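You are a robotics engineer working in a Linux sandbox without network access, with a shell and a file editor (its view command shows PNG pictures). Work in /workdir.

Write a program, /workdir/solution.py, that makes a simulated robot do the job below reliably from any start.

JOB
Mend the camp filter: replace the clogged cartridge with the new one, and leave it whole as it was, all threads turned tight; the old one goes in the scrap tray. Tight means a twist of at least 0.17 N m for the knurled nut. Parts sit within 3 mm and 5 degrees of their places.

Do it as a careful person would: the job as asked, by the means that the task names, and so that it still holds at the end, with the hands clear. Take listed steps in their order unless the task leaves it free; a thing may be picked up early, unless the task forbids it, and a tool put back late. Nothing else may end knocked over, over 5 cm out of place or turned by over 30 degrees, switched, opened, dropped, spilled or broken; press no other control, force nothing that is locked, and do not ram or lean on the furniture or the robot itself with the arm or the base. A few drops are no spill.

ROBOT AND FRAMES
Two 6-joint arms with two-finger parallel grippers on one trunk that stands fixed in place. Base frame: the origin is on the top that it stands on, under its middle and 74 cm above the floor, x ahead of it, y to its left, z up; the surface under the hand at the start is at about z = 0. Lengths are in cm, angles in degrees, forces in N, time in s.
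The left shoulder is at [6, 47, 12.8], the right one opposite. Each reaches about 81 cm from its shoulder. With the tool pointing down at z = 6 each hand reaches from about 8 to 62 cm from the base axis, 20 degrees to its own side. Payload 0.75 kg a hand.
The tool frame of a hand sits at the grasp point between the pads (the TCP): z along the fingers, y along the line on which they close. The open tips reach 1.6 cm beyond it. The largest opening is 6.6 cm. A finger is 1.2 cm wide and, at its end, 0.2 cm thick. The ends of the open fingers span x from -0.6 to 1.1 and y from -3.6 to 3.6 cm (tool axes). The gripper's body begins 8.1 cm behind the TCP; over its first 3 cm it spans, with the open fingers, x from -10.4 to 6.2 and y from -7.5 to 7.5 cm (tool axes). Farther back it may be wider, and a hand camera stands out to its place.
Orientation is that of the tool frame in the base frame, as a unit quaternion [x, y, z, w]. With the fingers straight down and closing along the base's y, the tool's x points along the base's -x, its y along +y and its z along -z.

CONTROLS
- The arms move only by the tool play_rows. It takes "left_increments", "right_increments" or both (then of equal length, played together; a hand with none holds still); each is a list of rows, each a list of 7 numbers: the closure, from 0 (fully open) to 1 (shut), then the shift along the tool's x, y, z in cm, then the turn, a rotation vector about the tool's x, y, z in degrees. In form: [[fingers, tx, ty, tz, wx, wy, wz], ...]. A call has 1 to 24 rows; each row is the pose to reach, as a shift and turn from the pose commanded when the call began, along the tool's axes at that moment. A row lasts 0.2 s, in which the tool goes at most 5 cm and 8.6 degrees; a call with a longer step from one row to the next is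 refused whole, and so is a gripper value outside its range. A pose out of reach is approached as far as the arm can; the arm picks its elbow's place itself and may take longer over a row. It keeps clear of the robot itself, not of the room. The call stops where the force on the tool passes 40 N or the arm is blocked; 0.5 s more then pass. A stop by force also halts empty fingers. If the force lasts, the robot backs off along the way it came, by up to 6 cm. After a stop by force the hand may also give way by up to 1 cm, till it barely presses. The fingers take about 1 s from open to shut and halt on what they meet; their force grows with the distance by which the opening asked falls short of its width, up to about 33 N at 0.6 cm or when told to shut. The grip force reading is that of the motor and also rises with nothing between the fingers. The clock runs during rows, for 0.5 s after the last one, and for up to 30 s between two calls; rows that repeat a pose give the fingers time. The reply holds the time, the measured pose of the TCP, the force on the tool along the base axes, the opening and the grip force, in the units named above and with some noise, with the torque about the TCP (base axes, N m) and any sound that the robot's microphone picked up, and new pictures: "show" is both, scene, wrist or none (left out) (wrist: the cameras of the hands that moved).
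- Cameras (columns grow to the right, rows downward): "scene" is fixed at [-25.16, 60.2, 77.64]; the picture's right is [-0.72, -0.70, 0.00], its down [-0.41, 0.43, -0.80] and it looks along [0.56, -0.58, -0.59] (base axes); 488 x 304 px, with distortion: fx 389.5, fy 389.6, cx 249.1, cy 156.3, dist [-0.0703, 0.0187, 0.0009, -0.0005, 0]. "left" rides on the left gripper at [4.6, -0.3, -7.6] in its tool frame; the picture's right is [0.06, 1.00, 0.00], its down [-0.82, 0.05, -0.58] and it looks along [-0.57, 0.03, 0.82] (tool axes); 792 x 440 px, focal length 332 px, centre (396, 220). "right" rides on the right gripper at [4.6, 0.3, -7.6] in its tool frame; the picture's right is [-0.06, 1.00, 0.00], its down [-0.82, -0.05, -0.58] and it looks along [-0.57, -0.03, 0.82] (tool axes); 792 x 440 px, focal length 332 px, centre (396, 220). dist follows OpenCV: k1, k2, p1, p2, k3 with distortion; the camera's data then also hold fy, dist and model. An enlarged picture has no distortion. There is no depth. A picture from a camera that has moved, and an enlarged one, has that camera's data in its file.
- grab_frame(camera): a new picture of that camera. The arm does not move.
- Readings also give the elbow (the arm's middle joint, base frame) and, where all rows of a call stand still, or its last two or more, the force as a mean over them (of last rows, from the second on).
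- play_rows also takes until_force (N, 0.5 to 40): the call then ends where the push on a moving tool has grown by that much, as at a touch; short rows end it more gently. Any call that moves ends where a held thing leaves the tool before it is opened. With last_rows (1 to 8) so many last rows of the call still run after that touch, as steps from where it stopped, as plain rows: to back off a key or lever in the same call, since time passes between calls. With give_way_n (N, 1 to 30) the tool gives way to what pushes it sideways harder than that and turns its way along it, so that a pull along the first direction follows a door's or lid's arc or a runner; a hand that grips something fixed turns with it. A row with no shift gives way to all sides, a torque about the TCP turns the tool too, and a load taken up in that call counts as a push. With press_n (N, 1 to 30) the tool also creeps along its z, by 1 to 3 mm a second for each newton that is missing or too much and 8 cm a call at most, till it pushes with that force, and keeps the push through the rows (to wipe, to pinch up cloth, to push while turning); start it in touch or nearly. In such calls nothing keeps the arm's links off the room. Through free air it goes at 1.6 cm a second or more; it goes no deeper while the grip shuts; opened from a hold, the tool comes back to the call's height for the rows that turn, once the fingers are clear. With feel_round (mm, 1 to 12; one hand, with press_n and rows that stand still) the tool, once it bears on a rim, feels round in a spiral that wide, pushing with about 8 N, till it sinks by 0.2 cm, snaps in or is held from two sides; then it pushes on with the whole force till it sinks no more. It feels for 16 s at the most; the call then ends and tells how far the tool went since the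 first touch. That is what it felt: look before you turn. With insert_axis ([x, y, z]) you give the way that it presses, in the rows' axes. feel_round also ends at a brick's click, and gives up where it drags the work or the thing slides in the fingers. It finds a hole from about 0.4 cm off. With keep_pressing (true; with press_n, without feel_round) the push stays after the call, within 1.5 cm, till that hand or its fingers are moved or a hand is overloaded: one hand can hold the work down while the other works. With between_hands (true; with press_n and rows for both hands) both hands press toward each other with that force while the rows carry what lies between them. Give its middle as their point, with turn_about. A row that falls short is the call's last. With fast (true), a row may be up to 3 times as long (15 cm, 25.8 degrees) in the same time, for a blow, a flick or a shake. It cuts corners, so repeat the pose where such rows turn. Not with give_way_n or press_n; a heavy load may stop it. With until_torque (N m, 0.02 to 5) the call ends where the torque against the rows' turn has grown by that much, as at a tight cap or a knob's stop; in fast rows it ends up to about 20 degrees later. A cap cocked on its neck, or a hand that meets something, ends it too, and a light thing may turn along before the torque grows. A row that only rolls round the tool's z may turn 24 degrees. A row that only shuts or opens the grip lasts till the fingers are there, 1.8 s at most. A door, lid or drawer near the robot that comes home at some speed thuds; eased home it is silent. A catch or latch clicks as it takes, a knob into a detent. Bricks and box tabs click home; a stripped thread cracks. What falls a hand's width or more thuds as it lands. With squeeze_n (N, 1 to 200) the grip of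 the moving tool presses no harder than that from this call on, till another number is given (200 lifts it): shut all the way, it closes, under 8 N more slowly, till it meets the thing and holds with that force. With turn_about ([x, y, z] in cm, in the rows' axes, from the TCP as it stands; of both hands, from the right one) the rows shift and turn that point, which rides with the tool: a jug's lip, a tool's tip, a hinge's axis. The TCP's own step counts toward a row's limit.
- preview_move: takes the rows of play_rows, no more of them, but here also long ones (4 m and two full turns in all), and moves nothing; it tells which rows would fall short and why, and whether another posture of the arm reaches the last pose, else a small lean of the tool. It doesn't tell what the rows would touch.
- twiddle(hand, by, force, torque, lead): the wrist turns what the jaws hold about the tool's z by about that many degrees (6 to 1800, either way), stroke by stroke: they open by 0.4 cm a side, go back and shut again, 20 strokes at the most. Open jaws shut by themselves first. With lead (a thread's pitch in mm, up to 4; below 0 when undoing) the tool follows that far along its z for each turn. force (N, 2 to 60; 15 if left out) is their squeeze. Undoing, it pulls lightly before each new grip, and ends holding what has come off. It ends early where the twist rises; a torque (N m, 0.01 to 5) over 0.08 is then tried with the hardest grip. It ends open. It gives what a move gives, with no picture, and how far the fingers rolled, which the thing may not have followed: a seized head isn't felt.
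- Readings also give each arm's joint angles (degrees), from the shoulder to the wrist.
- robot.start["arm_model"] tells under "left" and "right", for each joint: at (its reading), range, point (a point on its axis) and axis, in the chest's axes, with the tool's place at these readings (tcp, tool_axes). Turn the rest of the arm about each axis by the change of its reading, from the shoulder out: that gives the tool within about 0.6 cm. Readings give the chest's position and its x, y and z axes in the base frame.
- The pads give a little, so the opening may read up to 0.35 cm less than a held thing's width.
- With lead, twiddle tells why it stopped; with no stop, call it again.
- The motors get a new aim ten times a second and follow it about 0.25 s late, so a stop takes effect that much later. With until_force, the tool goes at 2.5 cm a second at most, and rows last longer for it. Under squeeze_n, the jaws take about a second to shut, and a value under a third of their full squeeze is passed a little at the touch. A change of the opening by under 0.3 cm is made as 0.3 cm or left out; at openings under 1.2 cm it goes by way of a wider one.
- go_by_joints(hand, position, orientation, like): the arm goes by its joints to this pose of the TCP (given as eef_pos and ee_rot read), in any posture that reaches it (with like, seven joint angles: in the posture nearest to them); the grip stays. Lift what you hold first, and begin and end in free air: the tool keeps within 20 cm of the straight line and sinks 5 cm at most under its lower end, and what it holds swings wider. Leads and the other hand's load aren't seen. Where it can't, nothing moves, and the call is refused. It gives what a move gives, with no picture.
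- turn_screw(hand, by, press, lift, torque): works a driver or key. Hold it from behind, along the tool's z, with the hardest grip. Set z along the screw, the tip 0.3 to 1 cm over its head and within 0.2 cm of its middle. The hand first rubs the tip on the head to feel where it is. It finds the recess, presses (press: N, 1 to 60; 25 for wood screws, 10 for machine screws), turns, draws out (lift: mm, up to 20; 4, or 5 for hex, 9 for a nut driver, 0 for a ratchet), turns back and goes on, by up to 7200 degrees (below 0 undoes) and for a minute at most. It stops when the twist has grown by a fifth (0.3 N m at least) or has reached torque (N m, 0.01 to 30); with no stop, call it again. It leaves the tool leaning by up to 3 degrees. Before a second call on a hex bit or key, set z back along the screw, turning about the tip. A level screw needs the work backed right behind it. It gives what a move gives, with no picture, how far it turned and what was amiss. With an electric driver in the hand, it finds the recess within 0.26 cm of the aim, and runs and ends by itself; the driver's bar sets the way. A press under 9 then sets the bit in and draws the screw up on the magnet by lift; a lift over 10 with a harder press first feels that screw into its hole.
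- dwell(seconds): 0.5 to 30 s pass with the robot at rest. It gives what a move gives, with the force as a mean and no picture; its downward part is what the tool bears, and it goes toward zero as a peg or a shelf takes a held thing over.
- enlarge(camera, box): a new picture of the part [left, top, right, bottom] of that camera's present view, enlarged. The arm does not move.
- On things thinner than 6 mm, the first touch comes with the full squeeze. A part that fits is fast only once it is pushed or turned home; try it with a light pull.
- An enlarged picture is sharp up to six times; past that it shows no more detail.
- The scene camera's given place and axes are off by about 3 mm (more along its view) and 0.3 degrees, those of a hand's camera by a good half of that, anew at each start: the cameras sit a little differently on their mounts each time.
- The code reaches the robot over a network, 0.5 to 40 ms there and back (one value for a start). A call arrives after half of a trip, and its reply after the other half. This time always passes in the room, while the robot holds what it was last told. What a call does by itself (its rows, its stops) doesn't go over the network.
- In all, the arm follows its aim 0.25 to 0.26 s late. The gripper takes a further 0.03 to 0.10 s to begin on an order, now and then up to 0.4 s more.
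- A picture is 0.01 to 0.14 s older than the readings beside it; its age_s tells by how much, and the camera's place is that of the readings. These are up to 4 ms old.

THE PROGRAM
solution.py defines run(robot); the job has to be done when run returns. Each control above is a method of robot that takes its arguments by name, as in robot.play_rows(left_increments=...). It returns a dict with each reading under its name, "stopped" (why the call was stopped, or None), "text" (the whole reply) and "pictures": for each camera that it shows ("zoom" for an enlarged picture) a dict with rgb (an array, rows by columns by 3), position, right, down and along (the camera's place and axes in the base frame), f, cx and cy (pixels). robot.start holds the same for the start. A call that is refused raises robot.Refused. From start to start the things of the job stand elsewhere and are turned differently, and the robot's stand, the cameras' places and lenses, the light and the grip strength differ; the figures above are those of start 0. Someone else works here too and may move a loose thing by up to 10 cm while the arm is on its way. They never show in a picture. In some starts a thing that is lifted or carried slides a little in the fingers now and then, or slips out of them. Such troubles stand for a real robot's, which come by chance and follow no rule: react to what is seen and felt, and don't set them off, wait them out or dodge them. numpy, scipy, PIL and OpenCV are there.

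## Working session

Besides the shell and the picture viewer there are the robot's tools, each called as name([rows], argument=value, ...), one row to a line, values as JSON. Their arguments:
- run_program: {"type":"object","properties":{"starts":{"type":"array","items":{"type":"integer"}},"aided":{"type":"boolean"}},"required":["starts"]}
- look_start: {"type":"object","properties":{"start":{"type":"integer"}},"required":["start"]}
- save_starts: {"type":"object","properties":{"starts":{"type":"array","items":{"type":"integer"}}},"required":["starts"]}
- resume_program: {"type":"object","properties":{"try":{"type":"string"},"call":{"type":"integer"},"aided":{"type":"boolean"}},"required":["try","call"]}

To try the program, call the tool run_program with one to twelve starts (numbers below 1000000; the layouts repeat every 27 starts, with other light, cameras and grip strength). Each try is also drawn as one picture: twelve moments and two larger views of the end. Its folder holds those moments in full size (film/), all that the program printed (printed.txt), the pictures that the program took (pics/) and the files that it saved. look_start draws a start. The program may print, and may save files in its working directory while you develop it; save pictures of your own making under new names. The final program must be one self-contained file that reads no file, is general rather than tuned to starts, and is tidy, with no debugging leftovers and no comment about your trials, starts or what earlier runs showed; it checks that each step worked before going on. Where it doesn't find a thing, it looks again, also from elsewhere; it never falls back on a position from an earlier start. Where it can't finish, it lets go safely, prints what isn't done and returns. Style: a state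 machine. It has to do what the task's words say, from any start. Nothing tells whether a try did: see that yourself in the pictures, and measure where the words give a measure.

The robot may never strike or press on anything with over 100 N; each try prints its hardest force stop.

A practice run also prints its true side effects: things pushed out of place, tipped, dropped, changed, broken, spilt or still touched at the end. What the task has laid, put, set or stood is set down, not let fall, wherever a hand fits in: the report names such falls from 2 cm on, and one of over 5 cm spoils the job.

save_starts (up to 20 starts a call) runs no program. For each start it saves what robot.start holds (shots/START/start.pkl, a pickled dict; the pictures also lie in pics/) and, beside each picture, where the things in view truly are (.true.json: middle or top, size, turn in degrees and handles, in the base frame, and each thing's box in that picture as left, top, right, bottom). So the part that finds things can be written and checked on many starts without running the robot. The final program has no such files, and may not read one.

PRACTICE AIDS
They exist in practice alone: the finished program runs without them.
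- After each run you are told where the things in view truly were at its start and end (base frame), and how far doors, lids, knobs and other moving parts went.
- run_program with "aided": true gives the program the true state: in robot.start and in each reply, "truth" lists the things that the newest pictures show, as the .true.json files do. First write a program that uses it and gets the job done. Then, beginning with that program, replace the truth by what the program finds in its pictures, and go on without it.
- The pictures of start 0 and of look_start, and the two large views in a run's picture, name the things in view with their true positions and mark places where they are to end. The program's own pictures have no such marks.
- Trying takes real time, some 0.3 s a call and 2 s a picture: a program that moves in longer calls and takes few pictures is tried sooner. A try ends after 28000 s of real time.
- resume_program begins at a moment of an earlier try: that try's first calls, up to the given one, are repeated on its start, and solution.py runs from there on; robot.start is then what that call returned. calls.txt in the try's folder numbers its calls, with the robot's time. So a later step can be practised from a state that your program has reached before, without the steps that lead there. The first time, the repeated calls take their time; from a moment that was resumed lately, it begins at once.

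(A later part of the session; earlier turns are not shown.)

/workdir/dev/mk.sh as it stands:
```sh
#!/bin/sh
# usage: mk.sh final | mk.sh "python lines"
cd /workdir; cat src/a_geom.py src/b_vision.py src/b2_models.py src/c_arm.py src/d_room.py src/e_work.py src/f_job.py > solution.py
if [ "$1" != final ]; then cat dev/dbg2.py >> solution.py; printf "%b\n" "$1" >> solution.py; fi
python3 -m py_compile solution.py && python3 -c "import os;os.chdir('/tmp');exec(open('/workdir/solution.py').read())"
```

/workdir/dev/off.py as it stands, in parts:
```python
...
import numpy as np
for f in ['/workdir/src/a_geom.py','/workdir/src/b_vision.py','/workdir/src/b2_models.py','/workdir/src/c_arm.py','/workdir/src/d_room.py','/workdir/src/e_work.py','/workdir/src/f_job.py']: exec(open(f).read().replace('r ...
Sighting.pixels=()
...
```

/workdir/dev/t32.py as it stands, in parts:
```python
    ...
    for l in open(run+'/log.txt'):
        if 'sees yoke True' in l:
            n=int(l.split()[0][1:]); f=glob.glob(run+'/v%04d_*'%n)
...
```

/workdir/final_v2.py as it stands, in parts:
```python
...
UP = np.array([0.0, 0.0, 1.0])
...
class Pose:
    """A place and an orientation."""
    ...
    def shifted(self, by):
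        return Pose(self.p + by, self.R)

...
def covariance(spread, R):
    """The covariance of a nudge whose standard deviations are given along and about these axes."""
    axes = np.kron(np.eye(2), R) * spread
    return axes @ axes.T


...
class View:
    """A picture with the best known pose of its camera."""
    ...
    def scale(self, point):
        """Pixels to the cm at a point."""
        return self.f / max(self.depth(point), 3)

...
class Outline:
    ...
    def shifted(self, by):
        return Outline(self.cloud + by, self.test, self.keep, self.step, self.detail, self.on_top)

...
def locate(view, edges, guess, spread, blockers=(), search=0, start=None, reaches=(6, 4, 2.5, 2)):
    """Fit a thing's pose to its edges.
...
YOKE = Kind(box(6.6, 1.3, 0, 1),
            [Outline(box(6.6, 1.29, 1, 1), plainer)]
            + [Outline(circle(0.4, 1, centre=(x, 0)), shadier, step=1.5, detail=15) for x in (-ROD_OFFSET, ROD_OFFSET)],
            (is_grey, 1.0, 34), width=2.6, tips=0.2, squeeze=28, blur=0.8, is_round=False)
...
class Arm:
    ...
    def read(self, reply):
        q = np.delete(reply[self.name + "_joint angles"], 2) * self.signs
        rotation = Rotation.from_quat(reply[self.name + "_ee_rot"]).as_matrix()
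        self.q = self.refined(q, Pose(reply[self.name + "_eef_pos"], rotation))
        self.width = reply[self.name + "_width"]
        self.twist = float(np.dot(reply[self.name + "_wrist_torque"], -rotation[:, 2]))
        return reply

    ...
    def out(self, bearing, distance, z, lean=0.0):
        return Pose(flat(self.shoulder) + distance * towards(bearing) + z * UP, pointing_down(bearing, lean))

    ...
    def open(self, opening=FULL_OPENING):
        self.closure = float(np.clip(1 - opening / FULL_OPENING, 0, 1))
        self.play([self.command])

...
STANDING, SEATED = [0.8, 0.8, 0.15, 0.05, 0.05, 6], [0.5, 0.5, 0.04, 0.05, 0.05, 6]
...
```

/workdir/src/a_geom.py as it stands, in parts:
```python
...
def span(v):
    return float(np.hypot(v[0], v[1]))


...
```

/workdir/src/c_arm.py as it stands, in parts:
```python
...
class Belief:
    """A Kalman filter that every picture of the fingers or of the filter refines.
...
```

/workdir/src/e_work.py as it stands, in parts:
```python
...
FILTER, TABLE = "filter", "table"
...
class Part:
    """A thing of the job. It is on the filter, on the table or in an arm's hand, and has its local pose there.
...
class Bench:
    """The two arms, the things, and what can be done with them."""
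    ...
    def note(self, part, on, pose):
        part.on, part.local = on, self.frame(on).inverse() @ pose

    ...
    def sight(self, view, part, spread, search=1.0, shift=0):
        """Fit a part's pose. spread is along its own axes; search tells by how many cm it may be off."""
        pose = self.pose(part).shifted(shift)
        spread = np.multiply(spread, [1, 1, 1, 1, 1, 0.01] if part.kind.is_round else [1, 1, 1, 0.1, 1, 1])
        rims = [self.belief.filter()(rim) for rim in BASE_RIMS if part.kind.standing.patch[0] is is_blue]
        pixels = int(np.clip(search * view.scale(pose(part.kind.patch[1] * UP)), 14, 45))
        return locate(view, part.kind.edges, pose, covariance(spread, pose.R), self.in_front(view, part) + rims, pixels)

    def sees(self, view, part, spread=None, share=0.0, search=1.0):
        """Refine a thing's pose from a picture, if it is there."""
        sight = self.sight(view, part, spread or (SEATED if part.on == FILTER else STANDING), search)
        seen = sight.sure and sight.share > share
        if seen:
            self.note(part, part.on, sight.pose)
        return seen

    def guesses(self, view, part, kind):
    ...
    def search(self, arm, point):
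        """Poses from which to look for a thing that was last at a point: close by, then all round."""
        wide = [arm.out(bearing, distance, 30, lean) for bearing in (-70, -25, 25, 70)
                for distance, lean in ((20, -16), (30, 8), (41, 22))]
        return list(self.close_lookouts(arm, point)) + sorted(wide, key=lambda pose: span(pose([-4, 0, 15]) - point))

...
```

```bash
cd /workdir && cat > dev/t50.py <<'EOF'
import glob, re, pickle, zlib, os, sys
os.chdir('/tmp'); exec(open('/workdir/final_v2.py').read())
np.set_printoptions(precision=2, suppress=True, linewidth=200)
def load(path):
    d = pickle.loads(zlib.decompress(open(path,'rb').read()))
    v = View.__new__(View); v.__dict__.update(d); v.image = cv2.imdecode(d['image'],1).astype(np.float32); v.camera = Pose(*d['camera']); return v
def blur_of(s):
    I = s.information[:2,:2]; return 1/np.sqrt(max(np.linalg.eigvalsh(I)[0],1e-6))
for run in sorted(glob.glob('/workdir/runs/047_start*')):
    L = open(run+'/log.txt').read().split('\n')
    for k,l in enumerate(L):
        if 'close_on r yoke' in l:
            nx = next(x for x in L[k:] if 'sees yoke' in x); n = int(nx[1:].split()[0])
            v = load(f'{run}/v{n:04d}_r.pkl'); on,p,R = v.parts['yoke']; P = Pose(p,R); out=[]
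            for sh in (0,1,-1,1.5,-1.5,2,-2,3,-3,5,-5):
                pose = P.shifted(sh*R[:,0]); spread=np.multiply(STANDING,[1,1,1,.1,1,1])
                px=int(np.clip(v.scale(pose(UP)),14,45))
                s = locate(v, YOKE.edges, pose, covariance(spread,pose.R), [], px)
                out.append('%+.1f:%.2f/%.2f' % ((s.pose.p-p)@R[:,0], s.share, min(blur_of(s),9)))
            print(run[-3:], on[:5], ' '.join(out))
EOF
python3 dev/t50.py
```

```text
112 filte +0.1:0.96/0.01 +0.1:0.96/0.01 +0.1:0.96/0.01 +0.1:0.96/0.01 +0.1:0.96/0.01 +0.9:0.77/0.05 -1.6:0.76/0.04 +4.4:0.53/0.03 -3.0:0.70/9.00 +4.5:0.51/0.02 -5.0:0.58/9.00
112 table +0.3:1.00/0.01 +0.3:1.00/0.01 +0.3:1.00/0.01 +0.3:1.00/0.01 -1.4:0.76/0.04 +2.1:0.61/0.03 -1.4:0.76/0.04 +2.1:0.62/0.03 -3.0:0.70/9.00 +5.0:0.44/9.00 -5.0:0.57/9.00
113 filte +0.1:0.95/0.01 +0.1:0.95/0.01 +0.1:0.95/0.01 +0.1:0.95/0.01 +0.1:0.95/0.01 +1.8:0.63/0.03 -1.6:0.76/0.05 +1.8:0.63/0.03 -3.0:0.71/9.00 +5.0:0.43/9.00 -5.0:0.60/9.00
113 table +0.2:1.00/0.02 +0.2:1.00/0.02 +0.2:1.00/0.02 +0.2:1.00/0.02 -1.5:0.77/0.05 +0.2:1.00/0.02 -1.5:0.77/0.05 +3.0:0.52/9.00 -3.0:0.70/9.00 +5.0:0.43/9.00 -5.0:0.61/9.00
114 filte +0.1:0.95/0.01 +0.1:0.96/0.01 +0.1:0.95/0.01 +0.1:0.96/0.01 -1.5:0.77/0.03 +0.9:0.74/0.04 -1.7:0.76/0.04 +3.6:0.53/0.02 -3.1:0.71/0.05 +3.6:0.54/0.04 -5.0:0.60/9.00
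114 table +0.2:0.99/0.01 +0.2:0.99/0.01 +0.2:0.99/0.01 +0.2:0.99/0.01 -1.5:0.76/0.04 +1.9:0.60/0.08 -1.5:0.76/0.04 +3.0:0.52/9.00 -3.0:0.71/9.00 +5.0:0.43/9.00 -5.0:0.59/9.00
115 filte +0.0:0.93/0.01 +0.0:0.92/0.01 +0.0:0.93/0.01 +0.0:0.93/0.01 +0.0:0.93/0.01 +0.0:0.92/0.01 -1.7:0.72/0.04 +4.1:0.51/0.03 -3.0:0.66/9.00 +4.2:0.49/0.04 -5.3:0.54/0.02
115 table +0.2:0.99/0.01 +0.2:0.99/0.01 +0.2:0.99/0.01 +0.2:0.99/0.01 +0.2:0.99/0.01 +2.0:0.59/9.00 -0.9:0.77/0.04 +3.0:0.52/9.00 -1.5:0.76/0.03 +5.0:0.44/9.00 -5.0:0.59/9.00
116 filte +0.1:0.95/0.01 +0.1:0.95/0.01 +0.1:0.94/0.01 +0.1:0.95/0.01 -1.1:0.76/0.03 +1.9:0.60/0.03 -1.6:0.75/0.04 +1.9:0.60/0.03 -3.0:0.71/9.00 +5.0:0.47/0.03 -5.3:0.54/0.03
116 table +0.2:1.00/0.01 +0.3:0.99/0.01 -0.9:0.78/0.04 +0.3:1.00/0.01 -0.9:0.77/0.03 +2.0:0.61/0.03 -1.5:0.76/0.04 +2.0:0.62/0.03 -3.0:0.70/9.00 +5.0:0.44/9.00 -5.0:0.57/9.00
117 filte +0.2:0.95/0.01 +0.2:0.95/0.01 +0.2:0.96/0.01 +0.2:0.95/0.01 +0.2:0.95/0.01 +0.6:0.80/0.04 -1.4:0.76/0.04 +2.0:0.61/0.03 -3.0:0.70/9.00 +5.4:0.47/0.02 -5.1:0.59/0.03
117 table +0.2:0.99/0.01 +0.2:0.99/0.01 +0.2:1.00/0.01 +0.2:0.99/0.01 +0.2:1.00/0.01 +0.2:0.99/0.01 -1.5:0.77/0.03 +2.0:0.62/0.03 -3.0:0.70/9.00 +5.0:0.43/9.00 -5.0:0.59/9.00
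118 filte +0.0:0.91/0.01 +0.0:0.91/0.01 +0.0:0.92/0.01 +0.0:0.91/0.01 +0.0:0.92/0.01 +3.9:0.49/0.03 +0.0:0.92/0.01 +3.6:0.51/0.02 -1.7:0.71/0.04 +3.9:0.49/0.03 -5.3:0.54/0.02
118 table +0.2:1.00/0.01 +0.2:1.00/0.01 +0.2:0.99/0.01 +0.2:1.00/0.01 -0.9:0.78/0.04 +2.0:0.59/9.00 -1.5:0.76/0.04 +3.0:0.52/9.00 -3.0:0.70/9.00 +5.0:0.43/9.00 -5.0:0.58/9.00
119 filte +0.1:0.94/0.01 +0.1:0.95/0.01 +0.1:0.95/0.01 +0.1:0.95/0.01 +0.1:0.95/0.01 +0.1:0.95/0.01 -1.5:0.76/0.03 +1.9:0.60/0.03 -3.0:0.70/9.00 +5.1:0.45/0.02 -5.0:0.57/9.00
119 table +0.1:1.00/0.02 +0.1:0.99/0.02 +0.1:1.00/0.02 +0.1:0.99/0.02 +0.1:1.00/0.02 +0.2:0.99/0.02 -1.5:0.76/0.04 +1.9:0.62/0.03 -1.6:0.76/0.04 +5.0:0.44/9.00 -5.0:0.59/9.00
201 filte +0.1:0.93/0.01 +0.1:0.92/0.01 +0.1:0.93/0.01 +0.1:0.93/0.01 +0.1:0.93/0.01 +0.1:0.93/0.01 -1.6:0.74/0.04 +3.9:0.53/0.02 -3.0:0.66/9.00 +4.0:0.52/0.02 -5.2:0.55/0.03
201 table +0.3:0.99/0.01 +0.3:0.99/0.01 +0.3:0.99/0.01 +0.3:0.99/0.01 +0.3:0.99/0.01 +2.1:0.61/0.03 -1.4:0.72/0.04 +2.1:0.61/0.03 -3.0:0.69/9.00 +5.0:0.44/9.00 -5.0:0.61/9.00
204 filte +0.1:0.95/0.01 +0.1:0.95/0.01 +0.1:0.95/0.01 +0.1:0.95/0.01 +0.1:0.95/0.01 +0.1:0.94/0.01 -1.5:0.75/0.03 +3.0:0.51/9.00 -3.0:0.68/9.00 +6.3:0.44/0.02 -5.0:0.57/9.00
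204 table +0.2:1.00/0.01 +0.2:1.00/0.01 +0.2:1.00/0.01 +0.2:1.00/0.01 -1.5:0.75/0.03 +0.2:1.00/0.01 -0.8:0.78/0.04 +2.0:0.60/0.03 -3.0:0.69/0.05 +5.0:0.44/9.00 -5.0:0.55/9.00
208 filte +0.1:0.95/0.01 +0.1:0.95/0.01 +0.1:0.95/0.01 +1.0:0.67/0.06 -1.6:0.75/0.03 +2.0:0.59/9.00 -1.6:0.75/0.03 +3.4:0.54/0.03 -3.0:0.70/9.00 +3.5:0.53/0.04 -5.3:0.58/0.03
208 table +0.2:0.99/0.01 +0.2:0.99/0.01 +0.2:0.98/0.01 +0.2:0.99/0.01 -1.5:0.77/0.04 +2.0:0.61/0.03 -1.5:0.77/0.04 +2.0:0.61/0.03 -3.0:0.69/9.00 +5.0:0.43/9.00 -5.0:0.59/9.00
211 filte +0.1:0.95/0.01 +0.1:0.95/0.01 +0.1:0.95/0.01 +0.1:0.95/0.01 +0.1:0.96/0.01 +2.4:0.63/0.03 -1.6:0.76/0.04 +2.4:0.64/0.03 -3.0:0.69/9.00 +2.8:0.55/0.02 -5.0:0.58/9.00
211 table +0.2:0.99/0.01 +0.2:0.99/0.01 -0.8:0.78/0.04 +0.2:0.99/0.01 -1.4:0.74/0.04 +0.2:0.99/0.01 -2.0:0.70/9.00 +2.0:0.60/0.06 -3.0:0.67/9.00 +5.0:0.43/9.00 -5.0:0.60/9.00
```

```bash
cd /workdir && cat > dev/t51.py <<'EOF'
import glob, re, collections, numpy as np
D = collections.defaultdict(list)
for f in sorted(glob.glob('/workdir/runs/0[234]*_start*/log.txt')):
    L = open(f).read().split('\n')
    for k,l in enumerate(L):
        m = re.search(r'close_on [rl] (.*?) -?[\d.]+ (\S+)$', l)
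        if not m: continue
        nx = next((x for x in L[k+1:k+8] if 'sees ' in x), None)
        if not nx: continue
        s = re.search(r'sees (.*?) (True|False) (\d+)/([\d.]+)', nx)
        if s and s.group(2)=='True': D[m.group(1), 'filter' if m.group(2)=='None' else 'table'].append((float(s.group(4)), f.split('/')[-2]))
for k,v in sorted(D.items()):
    v.sort(); print(k, len(v), 'median', v[len(v)//2][0], 'lowest', v[:4])
EOF
python3 dev/t51.py
```

```text
('carbon block', 'filter') 81 median 0.91 lowest [(0.46, '038_start21'), (0.86, '027_start2'), (0.86, '030_start0'), (0.86, '030_start2')]
('carbon block', 'table') 73 median 0.95 lowest [(0.86, '037_start17'), (0.87, '033_start13'), (0.87, '047_start114'), (0.88, '027_start2')]
('clogged cartridge', 'filter') 79 median 0.82 lowest [(0.77, '038_start2'), (0.77, '039_start4'), (0.78, '038_start12'), (0.79, '047_start208')]
('clogged cartridge', 'table') 88 median 0.9 lowest [(0.58, '038_start26'), (0.58, '038_start26'), (0.63, '038_start26'), (0.75, '039_start21')]
('dome', 'filter') 84 median 0.75 lowest [(0.58, '030_start22'), (0.6, '030_start0'), (0.61, '030_start1'), (0.61, '030_start2')]
('dome', 'table') 97 median 0.79 lowest [(0.46, '030_start22'), (0.47, '038_start1'), (0.49, '030_start6'), (0.5, '030_start3')]
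('far nut', 'table') 64 median 0.86 lowest [(0.47, '039_start1'), (0.52, '039_start1'), (0.59, '038_start0'), (0.66, '038_start0')]
('near nut', 'table') 63 median 0.82 lowest [(0.55, '039_start0'), (0.68, '030_start5'), (0.7, '030_start3'), (0.7, '033_start10')]
('new cartridge', 'filter') 2 median 0.8 lowest [(0.79, '030_start18'), (0.8, '030_start18')]
('new cartridge', 'table') 167 median 0.9 lowest [(0.67, '036_start17'), (0.68, '038_start1'), (0.69, '036_start17'), (0.69, '040_start107')]
('seal ring', 'filter') 80 median 1.0 lowest [(0.97, '027_start0'), (0.97, '033_start10'), (0.97, '033_start25'), (0.97, '039_start16')]
('seal ring', 'table') 100 median 1.0 lowest [(0.79, '038_start14'), (0.8, '038_start14'), (0.81, '038_start14'), (0.9, '039_start14')]
('strainer', 'table') 1 median 0.97 lowest [(0.97, '025_start0')]
('yoke', 'filter') 79 median 0.93 lowest [(0.69, '039_start20'), (0.74, '030_start20'), (0.74, '038_start20'), (0.78, '027_start0')]
('yoke', 'table') 80 median 0.99 lowest [(0.64, '038_start20'), (0.65, '030_start20'), (0.7, '022_start4'), (0.76, '030_start22')]
```

```bash
cd /workdir && cp -r src src_bak8 && python3 - <<'EOF'
p='src/e_work.py'; s=open(p).read()
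old='''        seen = sight.sure and sight.share > share
        if seen:
            self.note(part, part.on, sight.pose)
        return seen
'''
new='''        seen = sight.sure and sight.share > share and not self.fits_farther_on(view, part, sight)
        if seen:
            self.note(part, part.on, sight.pose)
        return seen

    def fits_farther_on(self, view, part, sight):
        """The yoke's sides still match after it was shifted along itself on the table; then it fits better elsewhere."""
        if part.kind is not YOKE or part.on != TABLE:
            return False
        others = (self.sight(view, part, STANDING, shift=far * sight.pose.R[:, 0]) for far in np.arange(-9, 9.1, 1.5))
        return any(other.sure and other.share > sight.share + 0.12 and span(other.pose.p - sight.pose.p) > 0.5
                   for other in others)
'''
assert s.count(old)==1; open(p,'w').write(s.replace(old,new))
EOF
cat src/a_geom.py src/b_vision.py src/b2_models.py src/c_arm.py src/d_room.py src/e_work.py src/f_job.py > /tmp/cand.py
cat > dev/t52.py <<'EOF'
import glob, re, pickle, zlib, os, sys, time, collections
from multiprocessing import Pool
os.chdir('/tmp'); exec(open('/tmp/cand.py').read())
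def load(path):
    d = pickle.loads(zlib.decompress(open(path,'rb').read()))
    v = View.__new__(View); v.__dict__.update(d); v.image = cv2.imdecode(d['image'],1).astype(np.float32); v.camera = Pose(*d['camera']); return v
def bench(P):
    b = Bench.__new__(Bench); b.belief = Belief(); y = Part('yoke', YOKE, on=TABLE); y.local = P; b.parts=[y]; return b, y
def one(path):
    v = load(path)
    if 'yoke' not in v.parts or v.parts['yoke'][0] != 'table': return
    P = Pose(*v.parts['yoke'][1:]); b,y = bench(P)
    s = b.sight(v, y, STANDING)
    if not s.sure: return
    t=time.time(); false_alarm = b.fits_farther_on(v, y, s); t=time.time()-t
    res=[]
    for sh in (2,-2,3.7,-3.7,5.5,-5.5,8,-8):
        b,y = bench(s.pose.shifted(sh*s.pose.R[:,0])); s2 = b.sight(v,y,STANDING)
        old_bad = s2.sure and span(s2.pose.p-s.pose.p)>0.6
        res.append((old_bad, old_bad and b.sees(v,y)))
    return path, s.share, false_alarm, np.sum(res,0), t
paths=[]
for f in sorted(glob.glob('/workdir/runs/0[234]*_start*/log.txt')):
    for l in open(f):
        if 'sees yoke True' in l:
            p = f[:-7]+'v%04d_r.pkl' % int(l[1:].split()[0])
            if os.path.exists(p): paths.append(p)
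with Pool(4) as pool: R=[r for r in pool.map(one, paths, 4) if r]
print(len(R),'views; false alarms', [(r[0][14:],round(r[1],2)) for r in R if r[2]])
print('lowest shares', sorted(round(r[1],2) for r in R)[:8])
print('wrong poses accepted before / now', np.sum([r[3] for r in R],0), 'time %.2f' % np.mean([r[4] for r in R]))
print([(r[0][14:],round(r[1],2),int(r[3][1])) for r in R if r[3][1]][:30])
EOF
nproc; timeout 560 python3 dev/t52.py
```

```text
2
314 views; false alarms [('027_start20/v0429_r.pkl', 0.74)]
lowest shares [0.74, 0.91, 0.93, 0.93, 0.94, 0.94, 0.95, 0.95]
wrong poses accepted before / now [1533    1] time 1.44
[('027_start20/v0429_r.pkl', 0.74, 1)]
```

```bash
cd /workdir && md5sum solution.py final_v2.py && diff src_bak8/e_work.py src/e_work.py; grep -n "sees yoke" runs/027_start20/log.txt | cut -c1-200; ls runs/038_start20/*.pkl runs/030_start20/*.pkl runs/039_start20/*.pkl 2>/dev/null | wc -l; grep -h "sees yoke" runs/038_start20/log.txt runs/030_start20/log.txt | cut -c1-170
```

```text
2489a623a1bae99f9d0504a1bd9d434c  solution.py
2489a623a1bae99f9d0504a1bd9d434c  final_v2.py
111c111
<         seen = sight.sure and sight.share > share
---
>         seen = sight.sure and sight.share > share and not self.fits_farther_on(view, part, sight)
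114a115,122
> 
>     def fits_farther_on(self, view, part, sight):
>         """The yoke's sides still match after it was shifted along itself on the table; then it fits better elsewhere."""
>         if part.kind is not YOKE or part.on != TABLE:
>             return False
>         others = (self.sight(view, part, STANDING, shift=far * sight.pose.R[:, 0]) for far in np.arange(-9, 9.1, 1.5))
>         return any(other.sure and other.share > sight.share + 0.12 and span(other.pose.p - sight.pose.p) > 0.5
>                    for other in others)
174:[411 596s]   sees yoke True 166/0.81 [-0.12 -0.74 16.8 ] tilt [ 0.   -0.01] true [30.9, -8.6, 17.5] tilt 0 err [-0.38 -0.54 -0.2 ] yaw err -0.8
176:[413 597s]   sees yoke True 176/0.73 [-0.05 -0.78 16.85] tilt [ 0.01 -0.02] true [30.9, -8.6, 17.5] tilt 0 err [-0.37 -0.48 -0.15] yaw err -0.8
179:[417 602s]  sees yoke True 176/0.90 [0.52 0.03 1.81] tilt [ 3.03 -0.04] true [30.9, -8.7, 19.8] tilt 0 err [-0.32 -0.57 -0.08] yaw err -0.7
180:[417 602s]  sees yoke True 165/0.84 [ 0.36 -0.01  1.82] tilt [-0.03 -0.03] true [30.9, -8.7, 19.8] tilt 0 err [-0.36 -0.41 -0.09] yaw err -0.7
182:[421 610s]  sees yoke True 102/0.55 [ 1.41 -0.02  2.03] tilt [-1.75 -0.07] true [36.0, -40.6, 4.1] tilt 3 err [-1.59 -0.3  -0.32] yaw err -3.1
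183:[421 610s]  sees yoke True 98/0.52 [ 1.18 -0.02  2.08] tilt [-0.18 -0.09] true [36.0, -40.6, 4.1] tilt 3 err [-1.35 -0.25 -0.37] yaw err -3.0
187:[429 618s]  sees yoke True 142/0.72 [ 34.96 -40.62  -0.31] tilt [-0. -0.] true [36.6, -40.4, 0.5] tilt 0 err [-1.64 -0.22 -0.31] yaw err -2.6
623
[257 355s]   sees yoke True 179/0.74 [ 0.02  0.03 16.9 ] tilt [-0. -0.] true [36.9, -11.8, 17.5] tilt 0 err [ 0.4  -0.07 -0.1 ] yaw err -0.1
[259 356s]   sees yoke True 191/0.69 [ 0.1   0.02 16.83] tilt [-0. -0.] true [36.9, -11.8, 17.5] tilt 0 err [ 0.42  0.01 -0.17] yaw err 0.2
[263 361s]  sees yoke True 176/0.74 [0.32 0.06 1.8 ] tilt [0.03 0.02] true [36.8, -11.8, 19.8] tilt 0 err [ 0.45 -0.05 -0.11] yaw err 0.6
[267 367s]  sees yoke True 126/0.53 [0.29 0.07 1.8 ] tilt [ 0.04 -0.02] true [46.7, -38.1, 4.2] tilt 0 err [ 0.46 -0.19 -0.15] yaw err -0.2
[274 375s]  sees yoke True 151/0.61 [ 47.2  -38.24  -0.37] tilt [-0. -0.] true [46.6, -38.1, 0.5] tilt 0 err [ 0.6  -0.14 -0.37] yaw err -0.0
[676 861s]   sees yoke True 101/0.86 [ 46.81 -38.19  -0.58] tilt [-0. -0.] true [46.6, -38.1, 0.5] tilt 0 err [ 0.21 -0.09 -0.58] yaw err -0.3
[680 866s]   sees yoke True 159/0.64 [ 47.12 -38.15  -0.33] tilt [-0. -0.] true [46.6, -38.1, 0.5] tilt 0 err [ 0.52 -0.05 -0.33] yaw err -0.1
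[682 868s]   sees yoke True 174/0.63 [ 47.11 -38.17  -0.24] tilt [-0. -0.] true [46.6, -38.1, 0.5] tilt 0 err [ 0.51 -0.07 -0.24] yaw err -0.1
[686 872s]  sees yoke True 137/0.58 [0.27 0.06 1.89] tilt [0.25 0.06] true [46.5, -38.1, 1.4] tilt 0 err [ 0.58 -0.1  -0.3 ] yaw err -0.1
[688 875s]  sees yoke True 136/0.58 [0.53 0.07 1.64] tilt [0.46 0.23] true [46.5, -38.1, 21.5] tilt 1 err [ 0.31 -0.13  0.02] yaw err -0.1
[698 885s]  sees yoke True 179/0.76 [0.49 0.06 1.7 ] tilt [ 0.07 -0.23] true [36.9, -11.6, 21.1] tilt 0 err [ 0.32 -0.02 -0.1 ] yaw err 0.1
[700 886s]   sees yoke True 183/0.78 [0.49 0.06 1.7 ] tilt [-0.33 -0.09] true [37.0, -11.7, 20.2] tilt 0 err [ 0.34 -0.03 -0.14] yaw err 0.7
[704 891s]   sees yoke True 180/0.77 [0.49 0.06 1.7 ] tilt [-0.47 -0.79] true [36.8, -11.8, 19.6] tilt 1 err [ 0.3   0.01 -0.1 ] yaw err 0.7
[720 918s]  sees yoke True 163/0.69 [0.43 0.06 1.71] tilt [0.73 1.33] true [36.9, -11.7, 17.5] tilt 1 err [ 0.37  0.05 -0.14] yaw err 0.6
[723 921s]  sees yoke True 188/0.76 [ 0.13 -0.06 16.84] tilt [-0. -0.] true [36.9, -11.7, 17.5] tilt 0 err [ 0.35  0.01 -0.16] yaw err 0.4
[260 358s]   sees yoke True 178/0.74 [ 0.17  0.03 16.74] tilt [-0.   -0.01] true [36.9, -11.4, 17.5] tilt 0 err [ 0.39  0.05 -0.26] yaw err 0.5
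[262 360s]   sees yoke True 196/0.69 [ 0.2   0.03 16.73] tilt [-0.   -0.01] true [36.9, -11.4, 17.5] tilt 0 err [ 0.39  0.08 -0.27] yaw err 0.4
[267 365s]  sees yoke True 182/0.77 [0.42 0.06 1.68] tilt [-0.17  0.02] true [36.8, -11.5, 19.8] tilt 0 err [ 0.44  0.05 -0.2 ] yaw err -0.1
[271 372s]  sees yoke True 112/0.47 [0.34 0.08 1.75] tilt [-0.21  0.09] true [41.3, -41.9, 4.2] tilt 1 err [ 0.52 -0.1  -0.2 ] yaw err -0.3
[278 379s]  sees yoke True 160/0.65 [ 41.67 -42.01  -0.36] tilt [-0. -0.] true [41.0, -41.9, 0.5] tilt 0 err [ 0.67 -0.11 -0.36] yaw err 0.2
[541 706s]   sees yoke True 113/0.97 [ 41.49 -41.93  -0.44] tilt [-0.01 -0.  ] true [41.0, -41.9, 0.5] tilt 0 err [ 0.49 -0.03 -0.44] yaw err 0.1
[545 710s]   sees yoke True 159/0.65 [ 41.76 -41.97  -0.43] tilt [-0.01 -0.  ] true [41.0, -41.9, 0.5] tilt 0 err [ 0.76 -0.07 -0.43] yaw err 0.1
[547 712s]   sees yoke True 165/0.60 [ 41.72 -41.99  -0.35] tilt [-0.01 -0.  ] true [41.0, -41.9, 0.5] tilt 0 err [ 0.72 -0.09 -0.35] yaw err 0.1
[551 716s]  sees yoke True 129/0.54 [0.23 0.06 1.9 ] tilt [-0.1   0.01] true [41.0, -41.7, 1.5] tilt 0 err [ 0.71 -0.11 -0.39] yaw err -0.1
[553 719s]  sees yoke True 133/0.57 [0.5  0.07 1.65] tilt [-0.09  0.06] true [40.9, -41.7, 21.7] tilt 0 err [ 0.51 -0.13 -0.11] yaw err -0.1
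[556 723s]  sees yoke True 188/0.80 [0.47 0.06 1.69] tilt [-0.07 -0.05] true [36.9, -11.3, 21.1] tilt 0 err [ 0.47  0.11 -0.08] yaw err -0.2
[558 725s]   sees yoke True 181/0.77 [0.44 0.06 1.71] tilt [-0.2  -0.16] true [37.0, -11.3, 19.9] tilt 0 err [ 0.39  0.13 -0.11] yaw err 0.6
[561 728s]   sees yoke True 179/0.76 [0.45 0.06 1.7 ] tilt [-0.57 -0.45] true [36.7, -11.5, 19.7] tilt 1 err [ 0.47  0.06 -0.18] yaw err 0.7
[569 737s]  sees yoke True 161/0.68 [0.43 0.06 1.71] tilt [1.09 2.22] true [36.9, -11.4, 17.6] tilt 3 err [ 0.49  0.11 -0.23] yaw err -0.2
[572 740s]  sees yoke True 182/0.73 [ 0.16 -0.03 16.72] tilt [-0.   -0.01] true [36.9, -11.4, 17.5] tilt 0 err [ 0.47  0.13 -0.28] yaw err -0.3
```

```bash
cd /workdir && for r in 030_start20 038_start20 039_start20 030_start22 022_start4; do echo $r $(ls runs/$r/v*.pkl 2>/dev/null | wc -l); done; grep -h "sees yoke" runs/039_start20/log.txt | cut -c1-110
cat > dev/t53.py <<'EOF'
src = open('/workdir/dev/t52.py').read().split('paths=[]')[0]; exec(src)
for r in ('030_start20','038_start20','039_start20','030_start22','022_start4'):
    f=f'/workdir/runs/{r}/log.txt'
    for l in open(f):
        if 'sees yoke True' in l:
            p = f[:-7]+'v%04d_r.pkl' % int(l[1:].split()[0])
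            if os.path.exists(p):
                o = one(p)
                if o: print(o[0][14:], 'logged', l.split()[5], 'now %.2f'%o[1], 'alarm', o[2], o[3], '%.2fs'%o[4])
EOF
timeout 400 python3 dev/t53.py
```

```text
030_start20 178
038_start20 207
039_start20 238
030_start22 195
022_start4 10
[262 366s]   sees yoke True 166/0.69 [ 0.03  0.   16.89] tilt [-0. -0.] true [36.9, -14.0, 17.5] tilt 0 err [ 
[264 368s]   sees yoke True 191/0.69 [ 0.12 -0.   16.83] tilt [-0. -0.] true [36.9, -14.0, 17.5] tilt 0 err [ 
[268 372s]  sees yoke True 168/0.71 [0.26 0.06 1.66] tilt [-0.03  0.04] true [36.7, -14.0, 19.9] tilt 0 err [ 
[279 387s]  sees yoke True 169/0.67 [ 47.77 -41.18  -0.39] tilt [-0. -0.] true [47.1, -41.0, 0.5] tilt 0 err [
[644 817s]   sees yoke True 111/0.94 [ 47.43 -41.14  -0.43] tilt [-0.01 -0.  ] true [47.1, -41.0, 0.5] tilt 0 
[648 822s]   sees yoke False 0/0.00 [ 47.43 -41.14  -0.43] tilt [-0.01 -0.  ] true [44.0, -33.8, 0.5] tilt 0 e
[667 844s]   sees yoke False 0/0.00 [ 47.43 -41.14  -0.43] tilt [-0.01 -0.  ] true [43.3, -32.4, 0.5] tilt 0 e
[678 850s]   sees yoke False 0/0.00 [ 47.43 -41.14  -0.43] tilt [-0.01 -0.  ] true [43.3, -32.4, 0.5] tilt 0 e
[680 851s]   sees yoke False 0/0.00 [ 47.43 -41.14  -0.43] tilt [-0.01 -0.  ] true [43.3, -32.4, 0.5] tilt 0 e
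[682 853s]   sees yoke False 0/0.00 [ 47.43 -41.14  -0.43] tilt [-0.01 -0.  ] true [43.3, -32.4, 0.5] tilt 0 e
[693 860s]   sees yoke False 0/0.00 [ 47.43 -41.14  -0.43] tilt [-0.01 -0.  ] true [43.3, -32.4, 0.5] tilt 0 e
[695 862s]   sees yoke False 0/0.00 [ 47.43 -41.14  -0.43] tilt [-0.01 -0.  ] true [43.3, -32.4, 0.5] tilt 0 e
[697 865s]   sees yoke False 0/0.00 [ 47.43 -41.14  -0.43] tilt [-0.01 -0.  ] true [43.3, -32.4, 0.5] tilt 0 e
[699 867s]   sees yoke False 0/0.00 [ 47.43 -41.14  -0.43] tilt [-0.01 -0.  ] true [43.3, -32.4, 0.5] tilt 0 e
[701 870s]   sees yoke False 0/0.00 [ 47.43 -41.14  -0.43] tilt [-0.01 -0.  ] true [43.3, -32.4, 0.5] tilt 0 e
[703 872s]   sees yoke False 0/0.00 [ 47.43 -41.14  -0.43] tilt [-0.01 -0.  ] true [43.3, -32.4, 0.5] tilt 0 e
[706 877s]   sees yoke False 0/0.00 [ 47.43 -41.14  -0.43] tilt [-0.01 -0.  ] true [43.3, -32.4, 0.5] tilt 0 e
[708 878s]   sees yoke False 0/0.00 [ 47.43 -41.14  -0.43] tilt [-0.01 -0.  ] true [43.3, -32.4, 0.5] tilt 0 e
[710 883s]   sees yoke False 0/0.00 [ 47.43 -41.14  -0.43] tilt [-0.01 -0.  ] true [43.3, -32.4, 0.5] tilt 0 e
[713 890s]   sees yoke False 0/0.00 [ 47.43 -41.14  -0.43] tilt [-0.01 -0.  ] true [43.3, -32.4, 0.5] tilt 0 e
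[715 895s]   sees yoke False 0/0.00 [ 47.43 -41.14  -0.43] tilt [-0.01 -0.  ] true [43.3, -32.4, 0.5] tilt 0 e
[717 897s]   sees yoke False 0/0.00 [ 47.43 -41.14  -0.43] tilt [-0.01 -0.  ] true [43.3, -32.4, 0.5] tilt 0 e
[733 916s]   sees yoke False 0/0.00 [ 47.43 -41.14  -0.43] tilt [-0.01 -0.  ] true [43.3, -32.4, 0.5] tilt 0 e
[744 922s]   sees yoke False 0/0.00 [ 47.43 -41.14  -0.43] tilt [-0.01 -0.  ] true [43.3, -32.4, 0.5] tilt 0 e
[746 924s]   sees yoke False 0/0.00 [ 47.43 -41.14  -0.43] tilt [-0.01 -0.  ] true [43.3, -32.4, 0.5] tilt 0 e
[748 926s]   sees yoke False 0/0.00 [ 47.43 -41.14  -0.43] tilt [-0.01 -0.  ] true [43.3, -32.4, 0.5] tilt 0 e
[759 932s]   sees yoke False 0/0.00 [ 47.43 -41.14  -0.43] tilt [-0.01 -0.  ] true [43.3, -32.4, 0.5] tilt 0 e
[761 934s]   sees yoke False 0/0.00 [ 47.43 -41.14  -0.43] tilt [-0.01 -0.  ] true [43.3, -32.4, 0.5] tilt 0 e
[763 937s]   sees yoke False 0/0.00 [ 47.43 -41.14  -0.43] tilt [-0.01 -0.  ] true [43.3, -32.4, 0.5] tilt 0 e
[765 939s]   sees yoke False 0/0.00 [ 47.43 -41.14  -0.43] tilt [-0.01 -0.  ] true [43.3, -32.4, 0.5] tilt 0 e
[767 942s]   sees yoke False 0/0.00 [ 47.43 -41.14  -0.43] tilt [-0.01 -0.  ] true [43.3, -32.4, 0.5] tilt 0 e
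[769 945s]   sees yoke False 0/0.00 [ 47.43 -41.14  -0.43] tilt [-0.01 -0.  ] true [43.3, -32.4, 0.5] tilt 0 e
[771 948s]   sees yoke False 0/0.00 [ 47.43 -41.14  -0.43] tilt [-0.01 -0.  ] true [43.3, -32.4, 0.5] tilt 0 e
[773 950s]   sees yoke False 0/0.00 [ 47.43 -41.14  -0.43] tilt [-0.01 -0.  ] true [43.3, -32.4, 0.5] tilt 0 e
[776 956s]   sees yoke False 0/0.00 [ 47.43 -41.14  -0.43] tilt [-0.01 -0.  ] true [43.3, -32.4, 0.5] tilt 0 e
[779 962s]   sees yoke False 0/0.00 [ 47.43 -41.14  -0.43] tilt [-0.01 -0.  ] true [43.3, -32.4, 0.5] tilt 0 e
[781 967s]   sees yoke False 0/0.00 [ 47.43 -41.14  -0.43] tilt [-0.01 -0.  ] true [43.3, -32.4, 0.5] tilt 0 e
[783 969s]   sees yoke False 0/0.00 [ 47.43 -41.14  -0.43] tilt [-0.01 -0.  ] true [43.3, -32.4, 0.5] tilt 0 e
[799 988s]   sees yoke False 0/0.00 [ 47.43 -41.14  -0.43] tilt [-0.01 -0.  ] true [43.3, -32.4, 0.5] tilt 0 e
[810 995s]   sees yoke False 0/0.00 [ 47.43 -41.14  -0.43] tilt [-0.01 -0.  ] true [43.3, -32.4, 0.5] tilt 0 e
[812 996s]   sees yoke False 0/0.00 [ 47.43 -41.14  -0.43] tilt [-0.01 -0.  ] true [43.3, -32.4, 0.5] tilt 0 e
[814 998s]   sees yoke False 0/0.00 [ 47.43 -41.14  -0.43] tilt [-0.01 -0.  ] true [43.3, -32.4, 0.5] tilt 0 e
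[825 1006s]   sees yoke False 0/0.00 [ 47.43 -41.14  -0.43] tilt [-0.01 -0.  ] true [43.3, -32.4, 0.5] tilt 0 
[827 1007s]   sees yoke False 0/0.00 [ 47.43 -41.14  -0.43] tilt [-0.01 -0.  ] true [43.3, -32.4, 0.5] tilt 0 
[829 1010s]   sees yoke False 0/0.00 [ 47.43 -41.14  -0.43] tilt [-0.01 -0.  ] true [43.3, -32.4, 0.5] tilt 0 
[831 1012s]   sees yoke False 0/0.00 [ 47.43 -41.14  -0.43] tilt [-0.01 -0.  ] true [43.3, -32.4, 0.5] tilt 0 
[833 1015s]   sees yoke False 0/0.00 [ 47.43 -41.14  -0.43] tilt [-0.01 -0.  ] true [43.3, -32.4, 0.5] tilt 0 
[835 1018s]   sees yoke False 0/0.00 [ 47.43 -41.14  -0.43] tilt [-0.01 -0.  ] true [43.3, -32.4, 0.5] tilt 0 
[837 1021s]   sees yoke False 0/0.00 [ 47.43 -41.14  -0.43] tilt [-0.01 -0.  ] true [43.3, -32.4, 0.5] tilt 0 
[839 1023s]   sees yoke False 0/0.00 [ 47.43 -41.14  -0.43] tilt [-0.01 -0.  ] true [43.3, -32.4, 0.5] tilt 0 
[842 1029s]   sees yoke False 0/0.00 [ 47.43 -41.14  -0.43] tilt [-0.01 -0.  ] true [43.3, -32.4, 0.5] tilt 0 
[845 1035s]   sees yoke False 0/0.00 [ 47.43 -41.14  -0.43] tilt [-0.01 -0.  ] true [43.3, -32.4, 0.5] tilt 0 
[847 1040s]   sees yoke False 0/0.00 [ 47.43 -41.14  -0.43] tilt [-0.01 -0.  ] true [43.3, -32.4, 0.5] tilt 0 
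[849 1042s]   sees yoke False 0/0.00 [ 47.43 -41.14  -0.43] tilt [-0.01 -0.  ] true [43.3, -32.4, 0.5] tilt 0 
030_start20/v0278_r.pkl logged 160/0.65 now 0.96 alarm False [5 0] 0.81s
030_start20/v0541_r.pkl logged 113/0.97 now 0.97 alarm False [5 0] 0.19s
030_start20/v0545_r.pkl logged 159/0.65 now 0.91 alarm False [4 0] 0.77s
030_start20/v0547_r.pkl logged 165/0.60 now 0.97 alarm False [4 0] 0.93s
038_start20/v0274_r.pkl logged 151/0.61 now 0.98 alarm False [5 0] 0.79s
038_start20/v0676_r.pkl logged 101/0.86 now 0.93 alarm False [5 0] 0.19s
038_start20/v0680_r.pkl logged 159/0.64 now 0.96 alarm False [5 0] 0.75s
038_start20/v0682_r.pkl logged 174/0.63 now 0.97 alarm False [4 0] 0.90s
039_start20/v0279_r.pkl logged 169/0.67 now 0.96 alarm False [5 0] 0.81s
039_start20/v0644_r.pkl logged 111/0.94 now 0.97 alarm False [5 0] 0.19s
030_start22/v0278_r.pkl logged 201/0.83 now 0.98 alarm False [5 0] 0.77s
030_start22/v0581_r.pkl logged 116/0.99 now 0.97 alarm False [5 0] 0.19s
030_start22/v0585_r.pkl logged 188/0.76 now 0.98 alarm False [5 0] 0.76s
030_start22/v0587_r.pkl logged 183/0.66 now 0.98 alarm False [5 0] 0.88s
```

```bash
cd /workdir && dev/mk.sh final && cp solution.py final_v3.py && md5sum solution.py && awk 'length>130{print FNR": "length}' solution.py; diff final_v2.py solution.py | grep -c '^[<>]'
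```

```text
9cf85f71a17e465778cc7e66eb2ecb05  solution.py
10
```

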